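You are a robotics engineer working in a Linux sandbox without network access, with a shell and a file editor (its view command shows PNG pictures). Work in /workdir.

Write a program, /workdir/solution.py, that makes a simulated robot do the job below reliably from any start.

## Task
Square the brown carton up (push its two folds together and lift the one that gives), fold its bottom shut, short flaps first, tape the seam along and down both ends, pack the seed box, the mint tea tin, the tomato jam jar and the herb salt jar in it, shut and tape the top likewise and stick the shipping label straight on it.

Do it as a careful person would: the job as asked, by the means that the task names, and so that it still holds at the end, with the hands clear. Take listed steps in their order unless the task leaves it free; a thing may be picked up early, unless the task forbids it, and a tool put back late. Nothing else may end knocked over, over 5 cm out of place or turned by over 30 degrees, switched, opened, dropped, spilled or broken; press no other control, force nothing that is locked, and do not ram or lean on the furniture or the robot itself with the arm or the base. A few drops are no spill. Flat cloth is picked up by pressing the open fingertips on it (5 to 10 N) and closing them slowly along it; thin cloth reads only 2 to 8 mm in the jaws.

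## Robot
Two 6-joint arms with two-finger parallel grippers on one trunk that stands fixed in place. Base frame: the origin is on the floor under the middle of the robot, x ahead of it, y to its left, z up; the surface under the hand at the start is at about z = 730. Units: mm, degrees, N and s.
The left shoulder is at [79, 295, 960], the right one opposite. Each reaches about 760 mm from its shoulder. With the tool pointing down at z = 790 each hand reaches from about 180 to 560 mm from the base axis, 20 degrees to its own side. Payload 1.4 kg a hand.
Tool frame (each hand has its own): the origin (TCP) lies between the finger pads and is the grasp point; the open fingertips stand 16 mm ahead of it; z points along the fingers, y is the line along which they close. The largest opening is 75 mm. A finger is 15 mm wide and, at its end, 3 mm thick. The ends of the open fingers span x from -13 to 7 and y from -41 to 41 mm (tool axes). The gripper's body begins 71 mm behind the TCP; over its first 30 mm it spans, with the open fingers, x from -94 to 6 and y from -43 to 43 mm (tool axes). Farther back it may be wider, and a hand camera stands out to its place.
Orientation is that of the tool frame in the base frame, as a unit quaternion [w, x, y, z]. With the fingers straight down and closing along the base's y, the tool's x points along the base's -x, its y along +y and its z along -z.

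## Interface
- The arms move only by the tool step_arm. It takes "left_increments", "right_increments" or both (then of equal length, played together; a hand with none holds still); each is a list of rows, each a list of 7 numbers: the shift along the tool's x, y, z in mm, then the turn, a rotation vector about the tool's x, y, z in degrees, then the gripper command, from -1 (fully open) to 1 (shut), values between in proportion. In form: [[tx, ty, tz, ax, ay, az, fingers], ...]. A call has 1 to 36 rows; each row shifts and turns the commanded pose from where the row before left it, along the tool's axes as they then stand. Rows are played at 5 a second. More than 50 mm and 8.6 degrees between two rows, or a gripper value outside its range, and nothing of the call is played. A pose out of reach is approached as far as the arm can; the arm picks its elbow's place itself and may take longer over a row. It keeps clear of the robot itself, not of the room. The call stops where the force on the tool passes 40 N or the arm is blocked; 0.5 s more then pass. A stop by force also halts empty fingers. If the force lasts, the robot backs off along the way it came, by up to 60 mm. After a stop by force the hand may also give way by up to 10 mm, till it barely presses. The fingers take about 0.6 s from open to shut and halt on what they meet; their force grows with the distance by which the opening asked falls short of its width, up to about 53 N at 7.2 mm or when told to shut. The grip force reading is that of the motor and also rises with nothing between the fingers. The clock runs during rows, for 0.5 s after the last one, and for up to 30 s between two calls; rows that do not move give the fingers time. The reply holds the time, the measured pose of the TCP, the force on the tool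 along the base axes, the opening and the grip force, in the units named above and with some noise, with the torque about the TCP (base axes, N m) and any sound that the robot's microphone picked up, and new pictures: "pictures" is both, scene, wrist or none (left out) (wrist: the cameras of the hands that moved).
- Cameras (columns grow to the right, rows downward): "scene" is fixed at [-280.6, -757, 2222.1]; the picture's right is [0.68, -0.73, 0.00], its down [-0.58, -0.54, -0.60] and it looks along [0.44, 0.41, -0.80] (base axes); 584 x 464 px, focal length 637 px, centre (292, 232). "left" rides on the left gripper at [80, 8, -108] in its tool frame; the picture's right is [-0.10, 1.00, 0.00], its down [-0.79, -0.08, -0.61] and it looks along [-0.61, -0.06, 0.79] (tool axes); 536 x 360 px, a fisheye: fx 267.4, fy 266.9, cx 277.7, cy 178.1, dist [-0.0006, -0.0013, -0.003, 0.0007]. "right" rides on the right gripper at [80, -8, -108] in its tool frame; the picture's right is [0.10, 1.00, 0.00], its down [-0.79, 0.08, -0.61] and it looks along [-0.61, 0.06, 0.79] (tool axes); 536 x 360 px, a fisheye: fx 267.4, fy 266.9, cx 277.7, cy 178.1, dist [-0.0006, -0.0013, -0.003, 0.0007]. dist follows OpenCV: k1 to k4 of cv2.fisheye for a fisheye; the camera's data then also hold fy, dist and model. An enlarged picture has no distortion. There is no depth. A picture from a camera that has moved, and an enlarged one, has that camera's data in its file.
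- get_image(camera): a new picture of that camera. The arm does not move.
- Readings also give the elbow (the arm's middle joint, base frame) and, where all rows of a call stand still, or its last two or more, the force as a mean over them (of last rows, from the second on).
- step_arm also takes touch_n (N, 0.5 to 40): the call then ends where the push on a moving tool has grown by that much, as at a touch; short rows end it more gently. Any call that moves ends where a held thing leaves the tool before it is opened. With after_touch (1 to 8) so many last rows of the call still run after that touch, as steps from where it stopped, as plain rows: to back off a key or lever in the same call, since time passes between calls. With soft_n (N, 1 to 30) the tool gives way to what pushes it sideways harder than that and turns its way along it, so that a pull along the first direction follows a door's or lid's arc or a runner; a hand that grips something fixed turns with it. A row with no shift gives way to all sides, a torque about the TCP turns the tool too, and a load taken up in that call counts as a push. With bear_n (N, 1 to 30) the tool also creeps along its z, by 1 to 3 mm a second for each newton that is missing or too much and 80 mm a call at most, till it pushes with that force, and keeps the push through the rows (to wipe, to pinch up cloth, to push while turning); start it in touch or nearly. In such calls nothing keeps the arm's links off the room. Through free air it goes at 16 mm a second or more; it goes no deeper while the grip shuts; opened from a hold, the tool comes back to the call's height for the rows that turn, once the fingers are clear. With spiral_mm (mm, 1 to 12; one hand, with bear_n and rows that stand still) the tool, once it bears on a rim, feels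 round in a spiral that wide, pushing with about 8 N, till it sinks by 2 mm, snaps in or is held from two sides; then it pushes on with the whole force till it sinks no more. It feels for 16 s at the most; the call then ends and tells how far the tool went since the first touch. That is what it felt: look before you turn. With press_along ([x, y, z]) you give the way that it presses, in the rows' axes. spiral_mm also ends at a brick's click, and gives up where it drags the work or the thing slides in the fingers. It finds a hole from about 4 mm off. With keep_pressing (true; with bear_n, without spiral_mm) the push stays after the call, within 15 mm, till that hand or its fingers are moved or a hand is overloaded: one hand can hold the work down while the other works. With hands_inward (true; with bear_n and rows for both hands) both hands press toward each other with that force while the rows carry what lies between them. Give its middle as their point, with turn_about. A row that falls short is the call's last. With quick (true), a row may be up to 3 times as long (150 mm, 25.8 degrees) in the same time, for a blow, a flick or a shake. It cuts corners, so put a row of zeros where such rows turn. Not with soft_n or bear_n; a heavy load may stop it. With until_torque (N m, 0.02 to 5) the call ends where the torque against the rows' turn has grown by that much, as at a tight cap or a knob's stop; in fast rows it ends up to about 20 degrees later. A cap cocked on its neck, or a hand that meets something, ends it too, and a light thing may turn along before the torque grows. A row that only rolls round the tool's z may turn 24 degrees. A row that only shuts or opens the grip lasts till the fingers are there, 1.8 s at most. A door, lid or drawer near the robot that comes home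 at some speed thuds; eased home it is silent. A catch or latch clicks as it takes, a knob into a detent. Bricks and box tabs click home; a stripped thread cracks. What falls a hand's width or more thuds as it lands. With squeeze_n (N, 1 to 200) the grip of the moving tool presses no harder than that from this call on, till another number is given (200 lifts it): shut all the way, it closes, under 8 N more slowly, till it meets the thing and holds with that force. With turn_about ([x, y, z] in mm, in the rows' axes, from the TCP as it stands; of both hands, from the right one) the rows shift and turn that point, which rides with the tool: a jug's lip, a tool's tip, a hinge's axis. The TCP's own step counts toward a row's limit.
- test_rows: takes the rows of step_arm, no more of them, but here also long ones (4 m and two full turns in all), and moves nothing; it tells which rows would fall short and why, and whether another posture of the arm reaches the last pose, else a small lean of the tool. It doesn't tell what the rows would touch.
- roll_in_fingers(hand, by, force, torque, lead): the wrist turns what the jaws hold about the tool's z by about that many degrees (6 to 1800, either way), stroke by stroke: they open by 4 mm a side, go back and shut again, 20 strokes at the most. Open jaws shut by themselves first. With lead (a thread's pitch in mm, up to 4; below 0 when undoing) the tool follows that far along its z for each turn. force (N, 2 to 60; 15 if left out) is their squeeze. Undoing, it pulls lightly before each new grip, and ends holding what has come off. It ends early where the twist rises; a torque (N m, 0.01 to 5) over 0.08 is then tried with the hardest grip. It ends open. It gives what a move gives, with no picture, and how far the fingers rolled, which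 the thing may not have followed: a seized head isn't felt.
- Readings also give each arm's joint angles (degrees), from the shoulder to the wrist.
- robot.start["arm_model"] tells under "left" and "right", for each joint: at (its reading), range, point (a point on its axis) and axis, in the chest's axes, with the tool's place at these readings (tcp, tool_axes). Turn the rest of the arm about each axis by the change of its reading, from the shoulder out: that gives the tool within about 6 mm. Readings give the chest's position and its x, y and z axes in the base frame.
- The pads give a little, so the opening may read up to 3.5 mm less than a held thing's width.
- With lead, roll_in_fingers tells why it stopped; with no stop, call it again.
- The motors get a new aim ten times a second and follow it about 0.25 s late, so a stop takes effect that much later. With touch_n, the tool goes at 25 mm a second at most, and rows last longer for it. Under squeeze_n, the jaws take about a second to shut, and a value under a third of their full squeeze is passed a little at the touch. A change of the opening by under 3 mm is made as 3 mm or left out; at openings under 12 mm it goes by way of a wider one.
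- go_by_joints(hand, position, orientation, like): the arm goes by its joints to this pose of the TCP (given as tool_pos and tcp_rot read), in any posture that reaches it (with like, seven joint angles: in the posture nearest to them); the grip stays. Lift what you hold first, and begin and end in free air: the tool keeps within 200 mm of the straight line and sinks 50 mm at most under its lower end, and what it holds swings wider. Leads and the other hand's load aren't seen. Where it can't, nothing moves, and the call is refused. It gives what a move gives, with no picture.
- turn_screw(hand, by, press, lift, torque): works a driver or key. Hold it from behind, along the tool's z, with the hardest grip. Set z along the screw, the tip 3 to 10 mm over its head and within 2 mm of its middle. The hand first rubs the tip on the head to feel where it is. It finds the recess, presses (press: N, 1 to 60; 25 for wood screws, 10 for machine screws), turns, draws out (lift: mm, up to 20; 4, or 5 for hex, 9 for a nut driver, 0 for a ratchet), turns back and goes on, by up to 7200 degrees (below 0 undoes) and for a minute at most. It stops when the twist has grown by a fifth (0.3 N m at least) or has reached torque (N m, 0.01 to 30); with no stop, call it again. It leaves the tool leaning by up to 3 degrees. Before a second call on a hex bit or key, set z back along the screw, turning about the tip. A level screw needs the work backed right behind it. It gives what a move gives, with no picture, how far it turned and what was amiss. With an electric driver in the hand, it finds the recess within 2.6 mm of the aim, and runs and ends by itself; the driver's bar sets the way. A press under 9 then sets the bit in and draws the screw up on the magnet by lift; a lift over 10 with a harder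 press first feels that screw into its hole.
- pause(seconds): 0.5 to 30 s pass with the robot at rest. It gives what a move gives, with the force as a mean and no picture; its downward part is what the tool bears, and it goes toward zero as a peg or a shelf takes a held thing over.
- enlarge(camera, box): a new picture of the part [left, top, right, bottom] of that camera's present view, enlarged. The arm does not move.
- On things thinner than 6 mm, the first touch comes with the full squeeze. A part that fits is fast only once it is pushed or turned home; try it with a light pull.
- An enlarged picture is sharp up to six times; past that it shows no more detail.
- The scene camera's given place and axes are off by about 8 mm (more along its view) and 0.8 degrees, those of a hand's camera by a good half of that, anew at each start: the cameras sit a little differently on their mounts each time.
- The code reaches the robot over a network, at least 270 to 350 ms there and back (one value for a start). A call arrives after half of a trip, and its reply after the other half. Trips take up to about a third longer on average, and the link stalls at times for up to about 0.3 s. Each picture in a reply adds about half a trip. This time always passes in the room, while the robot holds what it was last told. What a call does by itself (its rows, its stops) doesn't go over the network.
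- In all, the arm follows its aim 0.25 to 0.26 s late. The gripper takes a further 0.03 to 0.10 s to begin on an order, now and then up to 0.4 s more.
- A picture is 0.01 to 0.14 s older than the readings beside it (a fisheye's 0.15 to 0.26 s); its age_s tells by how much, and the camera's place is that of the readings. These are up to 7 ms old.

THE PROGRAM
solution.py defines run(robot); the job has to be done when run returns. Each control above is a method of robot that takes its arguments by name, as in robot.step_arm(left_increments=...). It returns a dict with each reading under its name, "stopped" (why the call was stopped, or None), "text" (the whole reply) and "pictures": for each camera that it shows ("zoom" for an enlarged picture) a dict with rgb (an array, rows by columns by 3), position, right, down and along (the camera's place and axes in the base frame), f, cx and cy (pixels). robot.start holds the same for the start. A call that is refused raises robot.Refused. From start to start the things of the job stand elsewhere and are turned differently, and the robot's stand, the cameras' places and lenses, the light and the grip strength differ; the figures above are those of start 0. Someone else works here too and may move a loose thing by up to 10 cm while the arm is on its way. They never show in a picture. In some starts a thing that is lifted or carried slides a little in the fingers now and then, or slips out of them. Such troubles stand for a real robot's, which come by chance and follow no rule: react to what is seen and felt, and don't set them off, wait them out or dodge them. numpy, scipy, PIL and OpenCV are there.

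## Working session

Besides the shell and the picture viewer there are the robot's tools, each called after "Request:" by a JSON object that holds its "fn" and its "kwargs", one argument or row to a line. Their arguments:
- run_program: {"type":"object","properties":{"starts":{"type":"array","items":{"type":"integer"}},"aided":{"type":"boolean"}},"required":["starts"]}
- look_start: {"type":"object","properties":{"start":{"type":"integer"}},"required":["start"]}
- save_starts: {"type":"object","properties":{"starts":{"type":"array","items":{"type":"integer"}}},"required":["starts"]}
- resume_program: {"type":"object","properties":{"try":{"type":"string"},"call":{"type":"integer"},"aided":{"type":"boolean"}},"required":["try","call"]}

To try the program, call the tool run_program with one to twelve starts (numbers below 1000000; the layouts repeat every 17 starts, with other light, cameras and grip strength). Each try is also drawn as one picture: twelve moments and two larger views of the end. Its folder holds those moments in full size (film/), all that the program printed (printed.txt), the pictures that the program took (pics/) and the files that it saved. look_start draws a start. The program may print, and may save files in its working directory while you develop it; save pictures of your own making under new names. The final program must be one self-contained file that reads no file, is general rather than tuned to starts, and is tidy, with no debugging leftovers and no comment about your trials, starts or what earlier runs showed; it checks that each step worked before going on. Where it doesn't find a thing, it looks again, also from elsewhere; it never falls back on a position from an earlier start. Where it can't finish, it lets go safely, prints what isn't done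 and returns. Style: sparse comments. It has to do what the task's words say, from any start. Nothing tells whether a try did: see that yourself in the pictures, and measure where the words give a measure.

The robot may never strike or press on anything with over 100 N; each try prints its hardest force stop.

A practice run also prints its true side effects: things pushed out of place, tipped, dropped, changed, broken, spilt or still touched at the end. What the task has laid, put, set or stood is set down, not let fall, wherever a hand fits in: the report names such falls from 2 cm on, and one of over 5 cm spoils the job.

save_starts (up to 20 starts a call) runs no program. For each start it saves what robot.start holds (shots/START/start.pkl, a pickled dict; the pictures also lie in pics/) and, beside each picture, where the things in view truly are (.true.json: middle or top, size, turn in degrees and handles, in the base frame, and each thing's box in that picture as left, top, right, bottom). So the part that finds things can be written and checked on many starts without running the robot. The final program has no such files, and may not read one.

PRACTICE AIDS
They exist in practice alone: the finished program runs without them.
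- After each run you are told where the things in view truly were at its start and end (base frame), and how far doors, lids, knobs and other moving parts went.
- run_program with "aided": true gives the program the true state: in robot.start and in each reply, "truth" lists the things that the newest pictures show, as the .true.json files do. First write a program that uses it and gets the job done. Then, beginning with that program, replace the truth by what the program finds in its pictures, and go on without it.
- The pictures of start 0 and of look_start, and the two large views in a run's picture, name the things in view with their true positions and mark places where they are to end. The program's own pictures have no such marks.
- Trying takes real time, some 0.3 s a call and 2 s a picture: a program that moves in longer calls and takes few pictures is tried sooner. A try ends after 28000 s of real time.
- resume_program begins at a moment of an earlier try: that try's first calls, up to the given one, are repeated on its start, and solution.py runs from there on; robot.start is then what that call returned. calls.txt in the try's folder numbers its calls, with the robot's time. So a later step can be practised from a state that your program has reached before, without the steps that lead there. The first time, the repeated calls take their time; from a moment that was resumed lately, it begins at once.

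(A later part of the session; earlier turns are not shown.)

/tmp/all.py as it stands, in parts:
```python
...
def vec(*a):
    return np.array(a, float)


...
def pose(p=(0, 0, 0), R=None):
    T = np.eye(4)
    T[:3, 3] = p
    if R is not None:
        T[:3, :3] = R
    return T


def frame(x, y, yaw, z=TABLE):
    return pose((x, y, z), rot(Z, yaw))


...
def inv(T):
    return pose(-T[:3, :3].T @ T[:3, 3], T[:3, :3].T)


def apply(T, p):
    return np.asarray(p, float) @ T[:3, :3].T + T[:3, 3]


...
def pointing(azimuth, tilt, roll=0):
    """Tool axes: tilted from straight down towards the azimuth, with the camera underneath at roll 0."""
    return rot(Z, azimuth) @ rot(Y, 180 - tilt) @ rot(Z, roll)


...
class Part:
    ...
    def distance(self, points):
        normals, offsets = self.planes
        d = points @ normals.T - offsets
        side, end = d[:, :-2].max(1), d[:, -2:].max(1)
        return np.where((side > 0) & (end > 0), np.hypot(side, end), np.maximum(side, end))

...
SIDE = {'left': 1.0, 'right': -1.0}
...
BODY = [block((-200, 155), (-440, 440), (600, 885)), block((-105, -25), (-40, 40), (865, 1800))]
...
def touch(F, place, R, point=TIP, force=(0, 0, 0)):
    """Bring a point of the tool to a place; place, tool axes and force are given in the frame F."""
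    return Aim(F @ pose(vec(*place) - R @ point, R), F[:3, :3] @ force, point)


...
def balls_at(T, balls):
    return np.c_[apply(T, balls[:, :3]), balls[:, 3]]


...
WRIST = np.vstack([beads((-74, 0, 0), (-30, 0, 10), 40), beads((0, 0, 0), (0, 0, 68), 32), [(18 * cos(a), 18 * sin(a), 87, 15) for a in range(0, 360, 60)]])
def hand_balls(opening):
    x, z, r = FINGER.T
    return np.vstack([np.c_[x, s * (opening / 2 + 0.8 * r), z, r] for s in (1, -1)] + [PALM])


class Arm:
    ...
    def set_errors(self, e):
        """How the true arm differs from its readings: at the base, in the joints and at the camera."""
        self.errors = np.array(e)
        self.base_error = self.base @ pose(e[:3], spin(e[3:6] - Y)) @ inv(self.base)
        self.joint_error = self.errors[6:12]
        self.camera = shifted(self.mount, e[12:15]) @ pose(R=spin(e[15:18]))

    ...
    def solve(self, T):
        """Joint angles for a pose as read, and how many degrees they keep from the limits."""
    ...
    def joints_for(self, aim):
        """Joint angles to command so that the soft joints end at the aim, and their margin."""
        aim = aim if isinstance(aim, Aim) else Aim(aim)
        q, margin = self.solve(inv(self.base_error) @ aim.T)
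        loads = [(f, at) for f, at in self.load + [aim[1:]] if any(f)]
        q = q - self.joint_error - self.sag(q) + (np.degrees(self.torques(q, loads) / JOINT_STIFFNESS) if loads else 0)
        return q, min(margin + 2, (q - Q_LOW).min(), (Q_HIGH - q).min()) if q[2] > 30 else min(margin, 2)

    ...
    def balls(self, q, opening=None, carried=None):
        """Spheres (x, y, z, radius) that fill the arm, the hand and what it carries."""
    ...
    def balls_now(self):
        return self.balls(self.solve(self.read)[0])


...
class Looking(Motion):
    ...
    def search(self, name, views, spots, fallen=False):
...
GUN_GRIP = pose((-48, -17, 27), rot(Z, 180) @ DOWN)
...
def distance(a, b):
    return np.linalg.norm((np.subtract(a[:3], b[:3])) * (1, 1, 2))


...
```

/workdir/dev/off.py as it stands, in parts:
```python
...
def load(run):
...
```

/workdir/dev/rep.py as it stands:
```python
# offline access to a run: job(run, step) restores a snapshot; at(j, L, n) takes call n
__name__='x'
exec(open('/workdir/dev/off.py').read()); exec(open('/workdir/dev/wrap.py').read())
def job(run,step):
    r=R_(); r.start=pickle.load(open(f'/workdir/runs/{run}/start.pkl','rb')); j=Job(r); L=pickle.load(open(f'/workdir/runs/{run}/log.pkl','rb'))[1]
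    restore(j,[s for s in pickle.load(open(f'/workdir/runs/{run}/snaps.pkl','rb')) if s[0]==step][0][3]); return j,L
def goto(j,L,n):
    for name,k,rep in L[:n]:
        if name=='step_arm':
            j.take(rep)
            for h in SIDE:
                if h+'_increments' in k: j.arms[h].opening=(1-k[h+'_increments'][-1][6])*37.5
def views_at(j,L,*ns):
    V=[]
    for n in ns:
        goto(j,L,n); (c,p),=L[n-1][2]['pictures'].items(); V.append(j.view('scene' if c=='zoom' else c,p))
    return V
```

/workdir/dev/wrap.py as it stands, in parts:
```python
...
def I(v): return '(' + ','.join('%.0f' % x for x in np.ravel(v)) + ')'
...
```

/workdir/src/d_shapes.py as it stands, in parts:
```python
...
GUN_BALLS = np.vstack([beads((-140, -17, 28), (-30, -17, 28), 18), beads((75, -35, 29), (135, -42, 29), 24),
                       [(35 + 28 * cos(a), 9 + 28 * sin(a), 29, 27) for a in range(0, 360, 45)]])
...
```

```bash
cd /workdir; cat > /tmp/b1.py <<'E'
import pickle,glob,re
src=''.join(open(f).read() for f in sorted(glob.glob('/workdir/src/*.py')))
exec(src)
np.set_printoptions(precision=0,suppress=True,linewidth=200)
out=pickle.load(open('/workdir/runs/065_start13/body.pkl','rb'))
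A={h:Arm(h) for h in SIDE}
rows=[]
for h,T,t in out:
    a=A[h]; q=a.solve(T)[0]; a.set_errors(np.zeros(18)); a.opening=37
    B=a.balls(q)
    d=BODY[0].distance(B[:,:3])-B[:,3]; k=d.argmin()
    bad='row 2' in t or ', 2' in t
    m=re.search(r'short by ([\d.]+)',t)
    rows.append((d[k],h,k,len(B),B[k],bad,m and m.group(1),'body' in t, 'row 1' in t))
for r in sorted(rows,key=lambda r:r[0]): print('%.0f'%r[0],r[1][0],r[2]-r[3],r[4],'BAD' if r[5] else '', r[6] or '', '' if r[7] or not r[5] else 'other', 'r1' if r[8] else '')
E
python3 /tmp/b1.py
```

```text
-21 r -1 [102.   1. 883.  19.] BAD 27.0  
-20 r -13 [ 166. -103.  884.   31.] BAD 45.0  
-18 r -1 [ 136. -349.  886.   19.]    
-16 l -1 [ 91. 279. 888.  19.] BAD 21.0  r1
-16 l -1 [  93. -162.  888.   19.] BAD 54.0  
-15 l -1 [159.  85. 877.  19.]    
-15 r -1 [ 159. -313.  882.   19.]    
-15 r -1 [ 159. -214.  876.   19.] BAD 26.0  
-15 r -1 [159. -78. 850.  19.] BAD 18.0  
-14 r -1 [ 158. -376.  889.   19.]    
-13 r -1 [114. -89. 891.  19.] BAD 32.0  
-13 l -1 [ 89.  55. 891.  19.] BAD 52.0  
-12 l -1 [162. -33. 846.  19.] BAD 34.0  
-11 l -1 [108. 170. 893.  19.] BAD 42.0  
-10 r -1 [148. 113. 894.  19.] BAD 4.0  
-10 l -1 [164. 255. 887.  19.]    
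-10 r -1 [  66. -321.  894.   19.] BAD 50.0  r1
-10 r -1 [148.  -0. 894.  19.]    
-10 l -1 [ 83.  17. 894.  19.]    
-10 l -1 [158.  24. 894.  19.]    
-9 l -50 [159. 335. 881.  13.] BAD 47.0  r1
-7 l -1 [147. 423. 897.  19.] BAD 34.0  
-7 l -33 [ 164. -162.  885.   16.] BAD 27.0  
-6 l -71 [166. 206. 917.  40.] BAD 44.0  
-6 r -1 [ 168. -192.  874.   19.]    
-6 l -38 [157. -46. 871.   8.] BAD 35.0  
-5 l -21 [166.  41. 857.  16.] BAD 39.0  
-5 r -53 [ 153. -288.  891.   11.] BAD 25.0  r1
-4 r -16 [167. 264. 818.  16.] BAD 51.0  
-4 l -53 [ 160. -169.  891.   11.]    
-3 l -1 [116. 128. 901.  19.]    
-3 l -1 [171.  76. 885.  19.]    
-2 r -47 [164. 171. 881.  11.]    
-2 l -1 [172. -19. 882.  19.]    
-1 r -1 [ 173. -219.  819.   19.] BAD 7.0  
-0 l -1 [164. 283. 901.  19.]    
0 r -56 [159.  77. 889.   5.]    
1 r -47 [167. 157. 887.  11.] BAD 5.0  
2 r -33 [172. -41. 890.  16.] BAD 12.0  
2 r -1 [ 171. -148.  899.   19.] BAD 12.0  
3 l -1 [177. 112. 882.  19.]    
4 r -21 [ 166. -269.  901.   16.] BAD 18.0  r1
4 l -1 [177. 262. 893.  19.]    
4 r -52 [168. 246. 891.  10.] BAD 3.0  
5 r -37 [ 172. -361.  888.   13.] BAD 24.0  
5 l -1 [179.  78. 774.  19.]    
5 l -33 [176. 248. 889.  16.] BAD 22.0  
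5 l -28 [176. 140. 889.  16.] BAD 6.0  
5 r -53 [171. -26. 882.  11.] BAD 14.0  
5 l -40 [171. 206. 879.  11.] BAD 16.0  
5 r -21 [176. -26. 890.  16.] BAD 20.0  
6 l -1 [141. 227. 910.  19.]    
7 r -1 [181. -60. 835.  19.]    
7 r -16 [178. 209. 861.  16.] BAD 12.0  
7 l -1 [181. -99. 888.  19.]    
7 l -1 [181. 226. 883.  19.]    
7 r -1 [ 153. -132.  911.   19.]    
7 r -52 [171.  80. 892.  10.]    
7 l -28 [178. 163. 883.  16.] BAD 12.0  
7 l -28 [178.  50. 857.  16.] BAD 25.0  
7 l -50 [167. 371. 902.  13.] BAD 28.0  r1
8 r -16 [179. -23. 818.  16.] BAD 23.0  
8 r -52 [172. 219. 892.  10.]    
8 l -1 [131.  26. 912.  19.]    
9 r -21 [ 180. -132.  857.   16.] BAD 27.0  
10 l -38 [168.  63. 897.   8.]    
10 l -33 [175.  43. 901.  16.] BAD 10.0  
10 r -57 [170. 205. 889.   6.]    
10 r -16 [181.  38. 872.  16.] BAD 22.0  
11 r -55 [ 174. -264.  884.    8.] BAD 47.0  
11 l -1 [181. 304. 901.  19.]    
11 l -1 [174. 384. 909.  19.]    
11 r -1 [ 180. -113.  901.   19.]    
12 l -1 [115. -44. 916.  19.]    
12 l -72 [192. 149. 922.  40.]    
12 r -42 [ 175. -134.  877.    8.] BAD 12.0  
13 r -46 [ 172. -338.  885.    4.]    
14 r -1 [188.  22. 849.  19.]    
15 l -34 [177. 105. 899.  11.]    
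16 r -1 [ 190. -219.  863.   19.]    
16 l -36 [184. -95. 877.  13.] BAD 5.0  
17 l -40 [183. 177. 884.  11.]    
17 l -1 [187.  13. 903.  19.]    
18 l -1 [183. 248. 909.  19.]    
18 r -52 [182. 107. 893.  10.]    
18 l -1 [192. -18. 868.  19.]    
18 l -42 [181.  -9. 883.   8.]    
19 r -49 [187. -86. 878.  13.] BAD 7.0  
20 r -16 [ 191. -147.  886.   16.] BAD 6.0  
20 l -1 [189.  21. 905.  19.]    
21 l -41 [ 179. -138.  899.    7.]    
22 r -40 [ 183. -274.  902.   11.]    
22 r -1 [ 196. -279.  882.   19.]    
22 r -1 [196. -10. 877.  19.]    
24 r -16 [ 195. -130.  880.   16.] BAD 5.0  
24 l -1 [197.  41. 896.  19.]    
25 l -37 [192. -37. 890.  13.]    
25 r -12 [204.  10. 911.  31.]    
28 r -16 [199.  53. 885.  16.]    
30 r -48 [ 192. -161.  904.   12.]    
30 r -16 [199. -60. 898.  16.]    
31 l -34 [ 197. -203.  831.   11.]    
31 r -33 [ 202. -234.  836.   16.]    
32 l -36 [189. 138. 915.  13.]    
32 l -37 [200. -89. 893.  13.]    
34 l -28 [205. -23. 871.  16.]    
35 l -31 [188. 123. 923.  16.]    
36 r -55 [192. 136. 907.   8.]    
36 r -16 [207. 285. 865.  16.]    
39 r -44 [ 199. -200.  894.    6.]    
```

```bash
cd /workdir; grep -n "drag_flat\|BOX\|option\|place_for\|STOCK\|fit" runs/064_start13/dbg.txt | head -40 | cut -c1-230; cat dev/dr.sh; cat dev/dry.py | head -70
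```

```text
28:STOCK edge 208 Fit(values=array([-16.8,  -1.9,  13. ,  -0.7,   0.7,  -1.1]), quality=np.float64(0.8373831775700935), points=np.int64(448), doubt=array([0.7, 0.7, 2.3, 0.5, 0.6, 0.1]))
57:place_for (485,-150,0)
58:option left 20
59:option right 20
60:  60 t173 travel:435<approach:1543<drag_flat:1565<attempt:1548<slide_f R(363,-288,817) f(-1,-1,0) w0 
61:  61 t178 travel:435<approach:1543<drag_flat:1565<attempt:1548<slide_f L(227,-57,812) f(-1,1,2) w0 
62:  62 t179 drag_flat:1566<attempt:1548<slide_flat:1576<square_up:1608 L(226,-55,769) f(-1,2,2) w0 R(363,-288,762) f(1,0,1) w0 left hand out of reach, approached as far as the arm can: row 3 (row 3: the arm would meet
63:  63 t180 drag_flat:1567<attempt:1548<slide_flat:1576<square_up:1608 L(226,-56,770) f(-1,1,1) w0 R(367,-289,760) f(-0,-0,1) w0 left hand out of reach, approached as far as the arm can: row 1 (row 1: the arm would meet
64:  65 t184 drag_flat:1568<attempt:1548<slide_flat:1576<square_up:1608 L(492,-95,731) f(-0,-1,2) w0 R(401,-297,760) f(-2,0,1) w0 
65:  66 t187 drag_flat:1569<attempt:1548<slide_flat:1576<square_up:1608 L(484,-93,801) f(0,-0,-1) w0 R(397,-295,823) f(0,0,-2) w0 
68:    fit (488,-143,-1,2) q0.09 n22 [2.1 2.2 0.8 1. ] 2
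70:    fit (488,-143,-1,2) q0.07 n23 [2.  1.8 0.7 1. ] 3
71:    fit (359,-100,-24,3) q0.09 n24 [2.6 2.1 1.  0.9] 3
72:    fit (377,-122,-27,3) q0.08 n23 [3.8 2.7 1.3 0.9] 3
74:    fit (358,-102,-24,4) q0.09 n33 [2.8 2.1 0.9 0.8] 4
75:    fit (359,-99,-24,3) q0.09 n35 [2.5 2.2 0.9 0.8] 4
76:    fit (377,-125,-28,2) q0.07 n28 [3.1 2.7 1.3 0.8] 4
78:    fit (357,-101,-24,4) q0.08 n35 [2.8 2.2 0.9 0.7] 5
79:    fit (382,-135,-25,2) q0.09 n43 [3.3 2.5 1.4 0.7] 5
80:    fit (351,-218,-56,2) q0.19 n80 [3.5 1.9 2.1 0.8] 5
82:    fit (340,-217,-61,1) q0.56 n275 [0.8 1.  0.4 0.5] 6
83:    fit (382,-135,-24,1) q0.08 n50 [3.2 2.3 1.3 0.7] 6
84:    fit (360,-99,-24,3) q0.09 n47 [2.5 2.2 0.8 0.7] 6
85:BOX (340,-217,-61,1) true (294,-175,736) front(255,-105,732) yaw29 sq2 (0,0,0,0,0,0)
86:place_for (485,-150,0)
87:option left 28
88:option right 20
89:  79 t232 travel:435<approach:1543<drag_flat:1565<attempt:1548<slide_f R(140,-169,867) f(0,0,1) w0 right hand out of reach, approached as far as the arm can: row 3 (row 3: the arm would mee
90:  80 t234 travel:435<approach:1543<drag_flat:1565<attempt:1548<slide_f L(392,-200,815) f(-3,5,0) w0 
91:  81 t236 drag_flat:1566<attempt:1548<slide_flat:1576<square_up:1608 L(390,-198,808) f(0,0,2) w0 R(139,-172,865) f(1,-1,1) w0 right hand out of reach, approached as far as the arm can: row 1 (row 1: the arm would mee
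92:  83 t238 drag_flat:1567<attempt:1548<slide_flat:1576<square_up:1608 L(390,-198,807) f(0,0,0) w0 R(138,-173,865) f(2,-0,-0) w0 right hand out of reach, approached as far as the arm can: row 1 (row 1: the arm would mee
93:  86 t241 drag_flat:1568<attempt:1548<slide_flat:1576<square_up:1608 L(393,-194,802) f(3,-5,-1) w0 R(141,-176,863) f(-2,0,1) w0 right hand out of reach, approached as far as the arm can: row 1 (row 1: the arm would mee
94:  88 t243 drag_flat:1569<attempt:1548<slide_flat:1576<square_up:1608 L(394,-197,805) f(-3,4,-0) w0 R(141,-176,863) f(-1,-0,-0) w0 right hand out of reach, approached as far as the arm can: row 1 (row 1: the arm would mee
97:    fit (487,-143,-1,2) q0.08 n22 [2.1 2.1 0.8 1. ] 2
99:    fit (488,-143,-1,2) q0.06 n23 [2.  1.9 0.7 1. ] 3
100:    fit (350,-109,-27,3) q0.08 n20 [3.3 3.  1.1 1. ] 3
101:    fit (379,-134,-28,2) q0.07 n19 [3.7 3.7 1.8 1. ] 3
103:    fit (343,-101,-23,4) q0.10 n30 [3.  2.4 1.  0.8] 4
104:    fit (350,-108,-27,3) q0.09 n27 [2.8 2.6 1.1 0.8] 4
105:    fit (334,-82,5,2) q0.09 n32 [7.8 2.1 2.5 0.7] 4
# dr.sh N..: dry runs, two at a time, without the expected item contacts
cd /workdir; echo $@ | tr ' ' '\n' | OMP_NUM_THREADS=1 xargs -P2 -I{} sh -c 'python3 dev/dryrun.py {} > /tmp/dr{}.txt 2>&1'
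for s in $@; do cat /tmp/dr$s.txt; done | sed -E 's/(transfer|let_loose|set_down):[0-9]+\/[lr](toma|seed|mint|herb|table)-[0-9]+ ?//g; s/[a-z_]+:[0-9]+\/([lr]jump-[0-9]+|[lr]reach-0|rcart-[0-9]) ?//g; s/take_gun:[0-9]+\/rgun-1[0-9] ?//; s/take_label:[0-9]+\/llabe-[0-6] ?//g'
# dry run of solution.py experiment: python3 dev/dry.py [run call]
import sys,pickle,os,numpy as np
ns={}; exec(open('/workdir/solution.py').read(),ns)
class Fake:
    Refused=Exception
    def __init__(s,start,truth,cmd): s.start=start; s.truth=truth; s.T=cmd; s.n=0
    def rep(s):
        r=dict(s.start); r['truth']=s.truth; r['stopped']=None; r['text']=''
        for h,T in s.T.items():
            x,y,z,w=ns['Rot'].from_matrix(T[:3,:3]).as_quat(); r[h+'_tcp_rot']=[w,x,y,z]; r[h+'_tool_pos']=T[:3,3]; r[h+'_mean force']=[0,0,0]
        return r
    def step_arm(s,**k):
        for h in ('left','right'):
            for row in k.get(h+'_increments',[]): s.T[h]=s.T[h]@ns['pose'](row[:3],ns['from_rotvec'](row[3:6]))
        return s.rep()
    def __getattr__(s,n): return lambda **k: s.rep()
if len(sys.argv)>1:
    d=sys.argv[1]; t=[float(l.split()[1]) for l in open(f'/workdir/runs/{d}/calls.txt') if l.split()[0]==sys.argv[2]][0]
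    st,L=pickle.load(open(f'/workdir/runs/{d}/log.pkl','rb'))
    e=min((l for l in L if 'clock' in l[2]),key=lambda l:abs(l[2]['clock']-t)); k=[l is e for l in L].index(True); truth={x['name']:x for r in [st]+[l[2] for l in L[:k+2]] for x in r.get('truth',[])}
    f=Fake(e[2],list(truth.values()),{h:e[1][h].copy() for h in('left','right')})
else:
    st=pickle.load(open('/workdir/runs/008_start4/log.pkl','rb'))[0]; f=Fake(st,st.get('truth',[]),{h:ns['read_pose'](st,h) for h in('left','right')})
os.chdir('/tmp'); import io,contextlib
o=io.StringIO()
try:
    with contextlib.redirect_stdout(o): ns['run'](f)
finally:
    L=[l[l.index('IK!'):] for l in o.getvalue().split('\n') if 'IK!' in l]; print('\n'.join(L[:8]),'| IK problems:',len(L))
```

```bash
cd /workdir; cat dev/dryrun.py; cat > /tmp/b2.py <<'E'
exec(open('/workdir/dev/rep.py').read())
j,L=job('064_start13',1)
print(j.box, j.edge)
C=frame(*j.box[:3])
for h in SIDE:
  a=j.arms[h]
  for tilt in (20,28,36):
    for az in (0,-20,-40,-60,20,40,60):
        s=SIDE[h]; spot=apply(C,(0,-80+135*s,9)); b=np.degrees(np.arctan2(spot[1]-300*s,spot[0]-60))
        q,m=a.joints_for(touch(pose(),spot,pointing(b+az,tilt),vec(7,0,16)))
        B=a.balls(q,0); d=BODY[0].distance(B[:,:3])-B[:,3]; k=d[:-1].argmin()
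        print(h,tilt,az,'m%.0f'%m,'cam%.0f'%d[-1],'rest%.0f'%d[k],k-len(B),B[k])
E
python3 /tmp/b2.py
```

```text
# kinematic dry run of the whole job on layouts: python3 dev/dryrun.py 0 1 2
__name__='x'
exec(open('/workdir/dev/pl1.py').read())
import traceback,collections
I=lambda v:'('+','.join('%.0f'%x for x in v)+')' if v is not None else '-'
def where(): return next(f'{f.name}:{f.lineno}' for f in traceback.extract_stack()[::-1] if f.filename=='<string>' and f.name not in ('play','move','both','jaws','<lambda>','approach','travel','rise','<dictcomp>'))
def dry(s,verbose=False):
    global fit,examine,share
    j=setup(s); bad={}; clock=[0]; marks=[]
    fit=lambda shape,g,*a,**k: Fit(np.array(g,float),0.9,100,np.zeros(len(g)))
    examine=lambda parts,place,*a: Seen(parts,place,1)
    share=lambda v,c,p: np.ones(len(p))
    j.view=lambda *a: None; j.glance=lambda *a: []; j.check_grip=lambda *a: None; j.rest=lambda s: None
    j.force=lambda h: vec(0,40,0); j.hearing=lambda snd: snd=='rip' or not j.heard and where().endswith('x')
    j.survey=lambda: None
    def flag(k,v):
        k=(where(),k); bad[k]=min(bad.get(k,99),v)
    def play(paths,openings=None,**o):
        n=max(map(len,paths.values())); clock[0]+=n/5+0.85
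        for i in range(n):
            B={}
            for h,arm in j.arms.items():
                if h in paths:
                    T=paths[h][min(i,len(paths[h])-1)]
                    if openings and h in openings: arm.opening=openings[h][min(i,len(openings[h])-1)]
                    mm,deg=gap(arm.cmd,T)
                    if mm>49 or deg>8.5: flag(h[0]+'jump',-max(mm,deg))
                    arm.cmd=T
                q,m=arm.solve(arm.cmd); B[h]=arm.balls(q)
                if h in paths:
                    if m<0: flag(h[0]+'reach',m)
                    if i%2 and i<n-1: continue
                    c=clearance(B[h],BODY)
                    if c<0: flag(h[0]+'body',c)
                    for name,parts in j.things.items():
                        if name=='carton':
                            nb=len(B[h])-len(arm.carried)-len(PALM)-2*len(FINGER)
                            c=clearance(np.vstack([B[h][:nb],B[h][nb+2*len(FINGER):nb+2*len(FINGER)+len(PALM)]]),parts[::3])
                        else: c=clearance(B[h],parts)
                        if c<0: flag(h[0]+name[:4],c)
                    c=(B[h][:,2]-B[h][:,3]).min()-TABLE
                    if c<-12: flag(h[0]+'table',c)
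            if len(B)==2 and not(i%2 and i<n-1):
                c=spacing(*B.values())
                if c<0: flag('arms',c)
        for h in paths: j.arms[h].read=j.arms[h].chain(j.arms[h].last_stop)[0] if j.arms[h].last_stop.any() else j.arms[h].cmd
    j.play=play
    for name in ('settle','transfer','slide_flat','shift_gun','draw_near','true_up'):
        def w(*a,f=getattr(j,name),name=name,**k):
            t=clock[0]; r=f(*a,**k)
            if clock[0]>t: marks.append(name[:5]+(I(j.box[:3]) if name=='settle' else a[1].hand[0]+a[0][:2] if name=='transfer' else ''))
            return r
        setattr(j,name,w)
    t=time.time()
    try:
        for k,(what,step) in enumerate(j.steps()):
            step(); marks.append(f'|{k}')
            if k==2: j.box[3]=87
    except Exception: print(traceback.format_exc()[-500:])
    print(s,'clock %.0f cpu %.0f'%(clock[0],time.time()-t),*marks)
    print('   ',*[f'{w}/{k}{v:.0f}' for (w,k),v in bad.items()],flush=True)
for s in map(int,sys.argv[1:]): dry(s)
[252.9 -98.5  29.1   2. ] 208
left 20 0 m61 cam-0 rest16 -2 [179.6  47.6 852.7   9. ]
left 20 -20 m62 cam41 rest25 -33 [195.6 -35.5 831.4  16. ]
left 20 -40 m64 cam83 rest14 -28 [185.4 -91.4 856.   16. ]
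left 20 -60 m59 cam121 rest3 -28 [173.9 -75.  856.   16. ]
left 20 20 m62 cam-34 rest-15 -2 [148.9  25.8 852.7   9. ]
left 20 40 m64 cam-59 rest-36 -2 [127.5  -5.2 852.7   9. ]
left 20 60 m53 cam-65 rest-41 -2 [118.  -41.7 852.7   9. ]
left 28 0 m51 cam-6 rest9 -2 [173.3  60.9 836.5   9. ]
left 28 -20 m52 cam40 rest23 -33 [194.4 -22.8 828.1  16. ]
left 28 -40 m56 cam86 rest19 -28 [189.7 -75.2 861.9  16. ]
left 28 -60 m57 cam129 rest12 -28 [183.4 -61.2 861.9  16. ]
left 28 20 m52 cam-44 rest-26 -2 [138.4  36.2 836.5   9. ]
left 28 40 m56 cam-70 rest-50 -2 [114.1   1.  836.5   9. ]
left 28 60 m50 cam-82 rest-58 -2 [103.3 -40.5 836.5   9. ]
left 36 0 m42 cam-10 rest4 -2 [168.   72.1 818.4   9. ]
left 36 -20 m44 cam39 rest22 -33 [193.3 -10.8 823.   16. ]
left 36 -40 m49 cam89 rest23 -28 [194.1 -58.3 865.3  16. ]
left 36 -60 m51 cam134 rest22 -28 [193.3 -46.9 865.3  16. ]
left 36 20 m44 cam-51 rest-34 -2 [129.6  44.9 818.4   9. ]
left 36 40 m49 cam-79 rest-61 -2 [102.8   6.1 818.4   9. ]
left 36 60 m48 cam-92 rest-73 -2 [ 90.9 -39.4 818.4   9. ]
right 20 0 m37 cam62 rest85 -2 [ 249.2 -291.3  852.8    9. ]
right 20 -20 m38 cam67 rest90 -2 [ 254.  -253.9  852.8    9. ]
right 20 -40 m40 cam87 rest107 -2 [ 271.3 -220.5  852.8    9. ]
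right 20 -60 m42 cam118 rest108 -88 [ 111.  -292.8 1033.5   40. ]
right 20 20 m38 cam71 rest93 -2 [ 257.4 -328.   852.8    9. ]
right 20 40 m40 cam94 rest109 -88 [ 109.6 -296.8 1034.2   40. ]
right 20 60 m43 cam128 rest108 -88 [ 111.3 -297.3 1033.4   40. ]
right 28 0 m28 cam49 rest70 -2 [ 234.4 -292.   836.6    9. ]
right 28 -20 m29 cam55 rest76 -2 [ 239.9 -249.5  836.6    9. ]
right 28 -40 m33 cam77 rest96 -2 [ 259.6 -211.5  836.6    9. ]
right 28 -60 m39 cam111 rest109 -88 [ 109.  -288.8 1034.1   40. ]
right 28 20 m30 cam59 rest80 -2 [ 243.8 -333.7  836.5    9. ]
right 28 40 m33 cam85 rest103 -2 [ 266.9 -369.8  836.5    9. ]
right 28 60 m39 cam122 rest109 -88 [ 109.7 -301.5 1034.    40. ]
right 36 0 m20 cam39 rest58 -2 [ 222.1 -292.5  818.5    9. ]
right 36 -20 m22 cam45 rest64 -2 [ 228.1 -245.8  818.5    9. ]
right 36 -40 m27 cam69 rest86 -2 [ 249.7 -204.   818.5    9. ]
right 36 -60 m36 cam106 rest109 -88 [ 108.4 -284.4 1034.    40. ]
right 36 20 m22 cam50 rest68 -2 [ 232.4 -338.5  818.4    9. ]
right 36 40 m28 cam77 rest94 -2 [ 257.8 -378.2  818.4    9. ]
right 36 60 m36 cam117 rest109 -88 [ 109.5 -306.  1033.8   40. ]
```

```bash
cd /workdir; cat > /tmp/b3.py <<'E'
import pickle,glob,re,sys
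seen=set()
for run in ('064_start13','064_start8','064_start0'):
    L=pickle.load(open(f'/workdir/runs/{run}/log.pkl','rb'))[1]
    for i,(n,k,r) in enumerate(L):
        t=r.get('text','')
        ls=[l for l in t.splitlines() if not re.match(r'(left_|right_|chest|clock|heard|picture|truth|\s*$)',l) and 'pics/' not in l]
        if ls and n=='step_arm':
            rows=max(len(v) for kk,v in k.items() if 'increments' in kk)
            for l in ls:
                key=re.sub(r'[\d.]+','#',l)[:200]
                if key not in seen: seen.add(key); print(run[4:],i+1,rows,l[:260])
E
python3 /tmp/b3.py | head -30
```

```text
start13 1 11 left joints allow a turn about the tool's z of: [130.0, -120.0]
start13 2 10 right joints allow a turn about the tool's z of: [80.0, -160.0]
start13 10 30 right hand out of reach, approached as far as the arm can: row 10 (row 10: the arm would meet the robot's body; short by 6.0 mm and 7.0 degrees)
start13 10 30 right joints allow a turn about the tool's z of: [110.0, 0.0]
start13 25 15 left joints allow a turn about the tool's z of: [230.0, 0.0]
start13 62 3 left hand out of reach, approached as far as the arm can: row 3 (row 3: the arm would meet the robot's body; short by 14.0 mm and 0.0 degrees)
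start13 109 13 right hand out of reach, approached as far as the arm can: row 11 (row 11: joint 4 at its end (1 is at the shoulder); short by 7.0 mm and 0.0 degrees)
start8 91 5 stops so far: 1, the hardest at 40 N
start8 91 5 stopped in row 4 (left hand): the force on the tool passed its limit at 40 N (the readings are from after the stop); the commanded pose is now the measured one
start0 269 10 the left forearm leant on something, up to 10 N
```

```bash
cd /workdir; cat /tmp/tp.py; python3 /tmp/tp.py 064_start0 064_start8 2>&1 | head -90
```

```text
exec(open('/workdir/dev/rep.py').read())
import re
def analyse(run,step=4):
    try: j,L=job(run,step)
    except Exception as e:
        r=R_(); r.start,L=pickle.load(open(f'/workdir/runs/{run}/log.pkl','rb')); j=Job(r)
        b=[s for s in pickle.load(open(f'/workdir/runs/{run}/snaps.pkl','rb')) if s[0]==step][0][3]; restore(j,b)
    txt=open(f'/workdir/runs/{run}/dbg.txt').read().splitlines()
    calls={}; box=None
    for l in txt:
        if l.startswith('BOX'): box=[float(x) for x in l[5:l.index(')')].split(',')]
        m=re.match(r'  (\d+) t\d+ (lay_tape:\d+)',l)
        if m: calls[int(m[1])]=(m[2],box)
    j.take(j.robot.start); cmd={h:j.arms[h].read for h in SIDE}
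    at_=apply(inv(GUN_GRIP),ROLLER); w=apply(inv(GUN_GRIP),GUN_CENTRE)
    print(run)
    for i,(n,k,rep) in enumerate(L,1):
        if n!='step_arm': continue
        j.take(rep)
        for h in SIDE:
            for row in k.get(h+'_increments',[]): cmd[h]=cmd[h]@pose(row[:3],spin(vec(*row[3:6])))
            if h+'_increments' in k and (rep['stopped'] or any(l.startswith(h) and 'short by' in l for l in rep['text'].splitlines())): cmd[h]=j.arms[h].read
        if i in calls and 'right_increments' in k:
            a=j.right; name,box=calls[i]; C=frame(*box[:3],TABLE+ON_FLAPS+CARD)
            qc,qr=a.solve(cmd['right'])[0],a.solve(a.read)[0]
            tau=np.radians(qc-qr)*JOINT_STIFFNESS-a.torques(qr,[(GUN_WEIGHT*Z,w)])
            J=np.array([a.torques(qr,[(C[:3,k],at_)]) for k in (1,2)]).T
            Wt=1/(np.radians(FRICTION)*JOINT_STIFFNESS)
            f=np.linalg.lstsq(J*Wt[:,None],tau*Wt,rcond=None)[0]
            G=inv(C)@a.now()@inv(GUN_GRIP)
            print(i,name[9:],'roller',I(apply(G,ROLLER)),'F',f.round(1),'left',I(C[:3,:3].T@j.force('left')),*[l[7:].replace(', ',',') for l in rep['text'].splitlines() if l.startswith('heard')])
for r in sys.argv[1:]: analyse(r)
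064_start0
183 1952 roller (0,-148,-61) F [-1.1  0.8] left (-1,0,16)
184 1953 roller (-1,-120,-57) F [3.7 1.6] left (-0,1,16)
185 1955 roller (0,-122,-11) F [ 2.  -1.6] left (-1,1,14) rip
186 1956 roller (-3,-92,12) F [ 0.9 -6.4] left (-1,0,15) snap,rip
187 1957 roller (-0,-40,9) F [ 1.5 -9.9] left (-1,1,14) rip,rip
192 1962 roller (-1,86,10) F [ 1.4 -4.1] left (1,-2,9) rip,rip,rip,rip,rip
193 1965 roller (-1,132,2) F [ 0.4 -0.1] left (1,-1,9) rip
194 1968 roller (2,125,-14) F [-3.  -0.1] left (0,-2,8) rip
195 1969 roller (1,124,-44) F [-3.8 -0.2] left (1,-2,8) rip
196 1971 roller (1,123,-57) F [-3.5  0.1] left (0,-2,8)
197 1973 roller (2,123,-54) F [-4.5 -3.8] left (1,-2,8) snap
198 1976 roller (5,159,45) F [ 0.9 -2.4] left (1,-2,9)
199 1977 roller (-2,-190,47) F [-0.3  0.3] left (0,0,-2)
221 1952 roller (-1,-149,-60) F [-0.4  0.2] left (1,6,23)
222 1953 roller (-0,-119,-56) F [3.8 1. ] left (0,7,23)
223 1955 roller (0,-121,-11) F [ 2.1 -1.9] left (1,7,23) rip
224 1956 roller (-4,-91,8) F [ 0.7 -5.5] left (-0,6,23) snap,rip
225 1957 roller (-0,-38,6) F [ 1.2 -9.4] left (1,6,23) rip,rip
230 1962 roller (0,86,7) F [ 1.7 -3.3] left (0,-1,8) rip,rip,rip,rip
231 1965 roller (1,131,-0) F [1.  0.4] left (0,-1,8) rip
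232 1968 roller (3,122,-15) F [-2.1  0.6] left (0,-1,7)
233 1969 roller (2,121,-42) F [-2.7  0.7] left (-1,-1,7) rip
234 1971 roller (2,121,-55) F [-2.8  0.5] left (2,-3,9)
235 1973 roller (5,121,-55) F [-4.  -3.6] left (-1,-1,7) snap
236 1976 roller (7,158,42) F [ 1.  -2.1] left (-1,-1,7)
237 1977 roller (1,-191,45) F [-0.6  1.1] left (1,-2,-0)
259 1952 roller (1,-148,-60) F [-0.8  0.5] left (0,5,23)
260 1953 roller (0,-120,-57) F [4.  1.1] left (-0,6,24)
261 1955 roller (2,-122,-11) F [ 1.7 -1.1] left (-0,5,23) rip
262 1956 roller (-2,-92,9) F [ 0.5 -4.5] left (-1,6,23)
263 1957 roller (1,-37,7) F [ 1.  -9.4] left (-0,6,23) snap,rip,rip
268 1962 roller (4,84,8) F [ 1.6 -4.8] left (-2,3,9) rip,rip,rip,rip,rip
269 1965 roller (3,130,1) F [1.6 0.1] left (-1,2,8) rip
270 1968 roller (5,123,-16) F [-2.1  0.5] left (-1,2,9) rip
271 1969 roller (4,121,-46) F [-2.8  0.5] left (-2,1,8) rip
272 1971 roller (4,121,-58) F [-2.9  0.1] left (-1,1,8)
273 1973 roller (7,120,-55) F [-3.7 -3.4] left (-1,-0,8) snap
274 1976 roller (8,158,43) F [ 0.8 -2.9] left (0,0,8)
275 1977 roller (0,-190,45) F [-0.1 -0.1] left (-4,5,-0)
064_start8
225 1952 roller (2,-143,-58) F [-0.4 -1. ] left (-0,2,11)
226 1953 roller (6,-125,-57) F [ 5.9 -2.6] left (0,2,13)
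227 1955 roller (4,-126,-12) F [ 3.2 -4.2] left (0,0,13) rip,rip
228 1956 roller (-5,-87,9) F [-0.1 -5.9] left (-0,0,12)
229 1957 roller (-4,-31,7) F [-0.  -8.6] left (-1,1,13) rip,rip,rip
234 1962 roller (-3,94,9) F [ 0.9 -2.3] left (1,-2,5) rip,rip,rip,rip,rip
235 1965 roller (-5,130,2) F [0.2 1.5] left (1,-1,6)
236 1968 roller (-4,122,-5) F [-2.4  0.5] left (0,-2,5)
237 1969 roller (-6,121,-38) F [-2.8  1.2] left (0,-1,5)
238 1971 roller (-6,122,-49) F [-3.1  0.8] left (0,-2,5)
239 1973 roller (-3,119,-47) F [-3.4 -1.6] left (0,-2,6) snap
240 1976 roller (-1,161,51) F [ 0.6 -0.2] left (-1,-2,5)
241 1977 roller (1,-186,46) F [ 0.6 -3.1] left (-0,1,-1)
```

```bash
cd /workdir; cat > /tmp/b4.py <<'E'
exec(open('/workdir/dev/rep.py').read())
j,L=job('064_start0',4)
j.right.carried=balls_at(inv(GUN_GRIP),GUN_BALLS)
for n in (192,193,195,197,198,231,268,269,271,273,274):
    goto(j,L,n); a,b=j.left.balls_now(),j.right.balls_now()
    d=np.linalg.norm(a[:,None,:3]-b[None,:,:3],axis=2)-a[:,3:]-b[:,3]
    i,k=np.unravel_index(d.argmin(),d.shape); print(n,'%.0f'%d.min(),i,len(a),a[i],k,len(b),b[k],I(j.left.solve(j.left.read)[0]),I(j.right.solve(j.right.read)[0]))
print(len(hand_balls(0)),len(WRIST),len(GUN_BALLS))
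E
python3 /tmp/b4.py; grep -n "BOX\|option left (\|=====" runs/064_start0/dbg.txt | tail -12 | cut -c1-150; grep -n "=====" runs/064_start8/dbg.txt; sed -n 420,426p runs/064_start8/calls.txt
```

```text
192 32 42 88 [399.3 -54.8 916.6   4. ] 99 108 [347.5 -79.2 933.8  24. ] (29,45,76,35,31,22) (72,-9,141,-37,133,-43)
193 27 6 88 [ 239.8  206.8 1145.1   45. ] 88 108 [ 221.   121.1 1126.3   18. ] (29,45,76,35,31,22) (79,-1,136,-40,139,-43)
195 39 87 88 [346.6  78.  978.8  19. ] 105 108 [287.9  17.1 978.8  27. ] (29,45,76,34,31,22) (79,9,141,-57,140,-46)
197 50 87 88 [347.4  77.5 979.   19. ] 105 108 [303.7  -7.7 983.3  27. ] (29,45,75,34,31,22) (73,-3,147,-51,133,-33)
198 58 87 88 [347.3  77.6 979.   19. ] 98 108 [313.8 -17.  987.1  24. ] (29,45,75,34,31,22) (63,-23,130,-14,124,-10)
231 28 6 88 [ 242.9  208.1 1143.    45. ] 88 108 [ 229.4  120.1 1124.    18. ] (29,45,74,35,31,23) (77,-1,136,-40,137,-43)
268 27 42 88 [409.2 -54.8 916.4   4. ] 99 108 [363.6 -81.  931.6  24. ] (30,48,65,46,36,20) (69,-11,143,-38,127,-43)
269 26 6 88 [ 249.4  200.2 1133.5   45. ] 88 108 [ 229.6  114.2 1125.2   18. ] (30,48,65,45,36,20) (77,-2,138,-42,135,-43)
271 38 87 88 [357.1  71.6 990.9  19. ] 105 108 [298.6  12.5 976.5  27. ] (30,48,65,45,36,20) (77,8,144,-58,135,-47)
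273 46 87 88 [358.1  71.1 989.7  19. ] 105 108 [316.9 -11.2 982.5  27. ] (30,48,65,45,36,20) (69,-4,148,-51,127,-33)
274 54 87 88 [357.9  71.1 989.9  19. ] 97 108 [ 322.2  -17.6 1005.    24. ] (30,48,65,45,36,20) (60,-24,132,-15,118,-10)
59 13 20
98:BOX (419,-140,0,89,3,1,-5,-2) true (412,-154,861) front(331,-148,861) yaw-2 sq88 (-4,0,-0,1,-0,0,0,1)
99:===== 3 fold the bottom shut call 95
114:BOX (417,-140,2,89,-2,58,-6,58) true (412,-153,861) front(331,-149,861) yaw-1 sq88 (-4,0,-0,1,57,0,59,1)
161:BOX (417,-135,-1,90,43,88,52,87) true (410,-150,861) front(328,-144,861) yaw-4 sq90 (50,0,40,1,87,0,87,1)
162:===== 4 tape the bottom call 149
177:BOX (395,-151,33,91,44,88,54,87) true (386,-164,861) front(315,-204,861) yaw29 sq90 (50,0,40,1,87,0,87,1)
197:option left (-137, 60)
242:BOX (404,-150,34,91,51,87,63,87) true (396,-163,861) front(326,-205,861) yaw31 sq90 (90,2,90,0,90,0,90,1)
251:option left (-137, 60)
296:BOX (410,-151,36,91,51,87,68,87) true (402,-166,861) front(333,-210,861) yaw33 sq90 (90,2,90,0,90,0,90,1)
305:option left (-140, 54)
350:BOX (415,-155,37,91,48,87,62,87) true (406,-168,861) front(339,-214,861) yaw34 sq90 (90,2,90,0,90,0,90,1)
1:===== 0 find the things and make room call 0
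76:===== 1 square the carton up call 81
119:===== 2 stand it bottom up call 120
140:===== 3 fold the bottom shut call 137
203:===== 4 tape the bottom call 191
284:===== 5 turn the carton upright call 250
309:===== 6 pack the items call 271
471:    snaps.append((k, call, j.reply['clock'], state_of(j))); dbg('=====', k, what, 'call', call)
420 1199.0 s get_image
421 1204.6 s step_arm
422 1205.1 s get_image
423 1207.6 s step_arm
```

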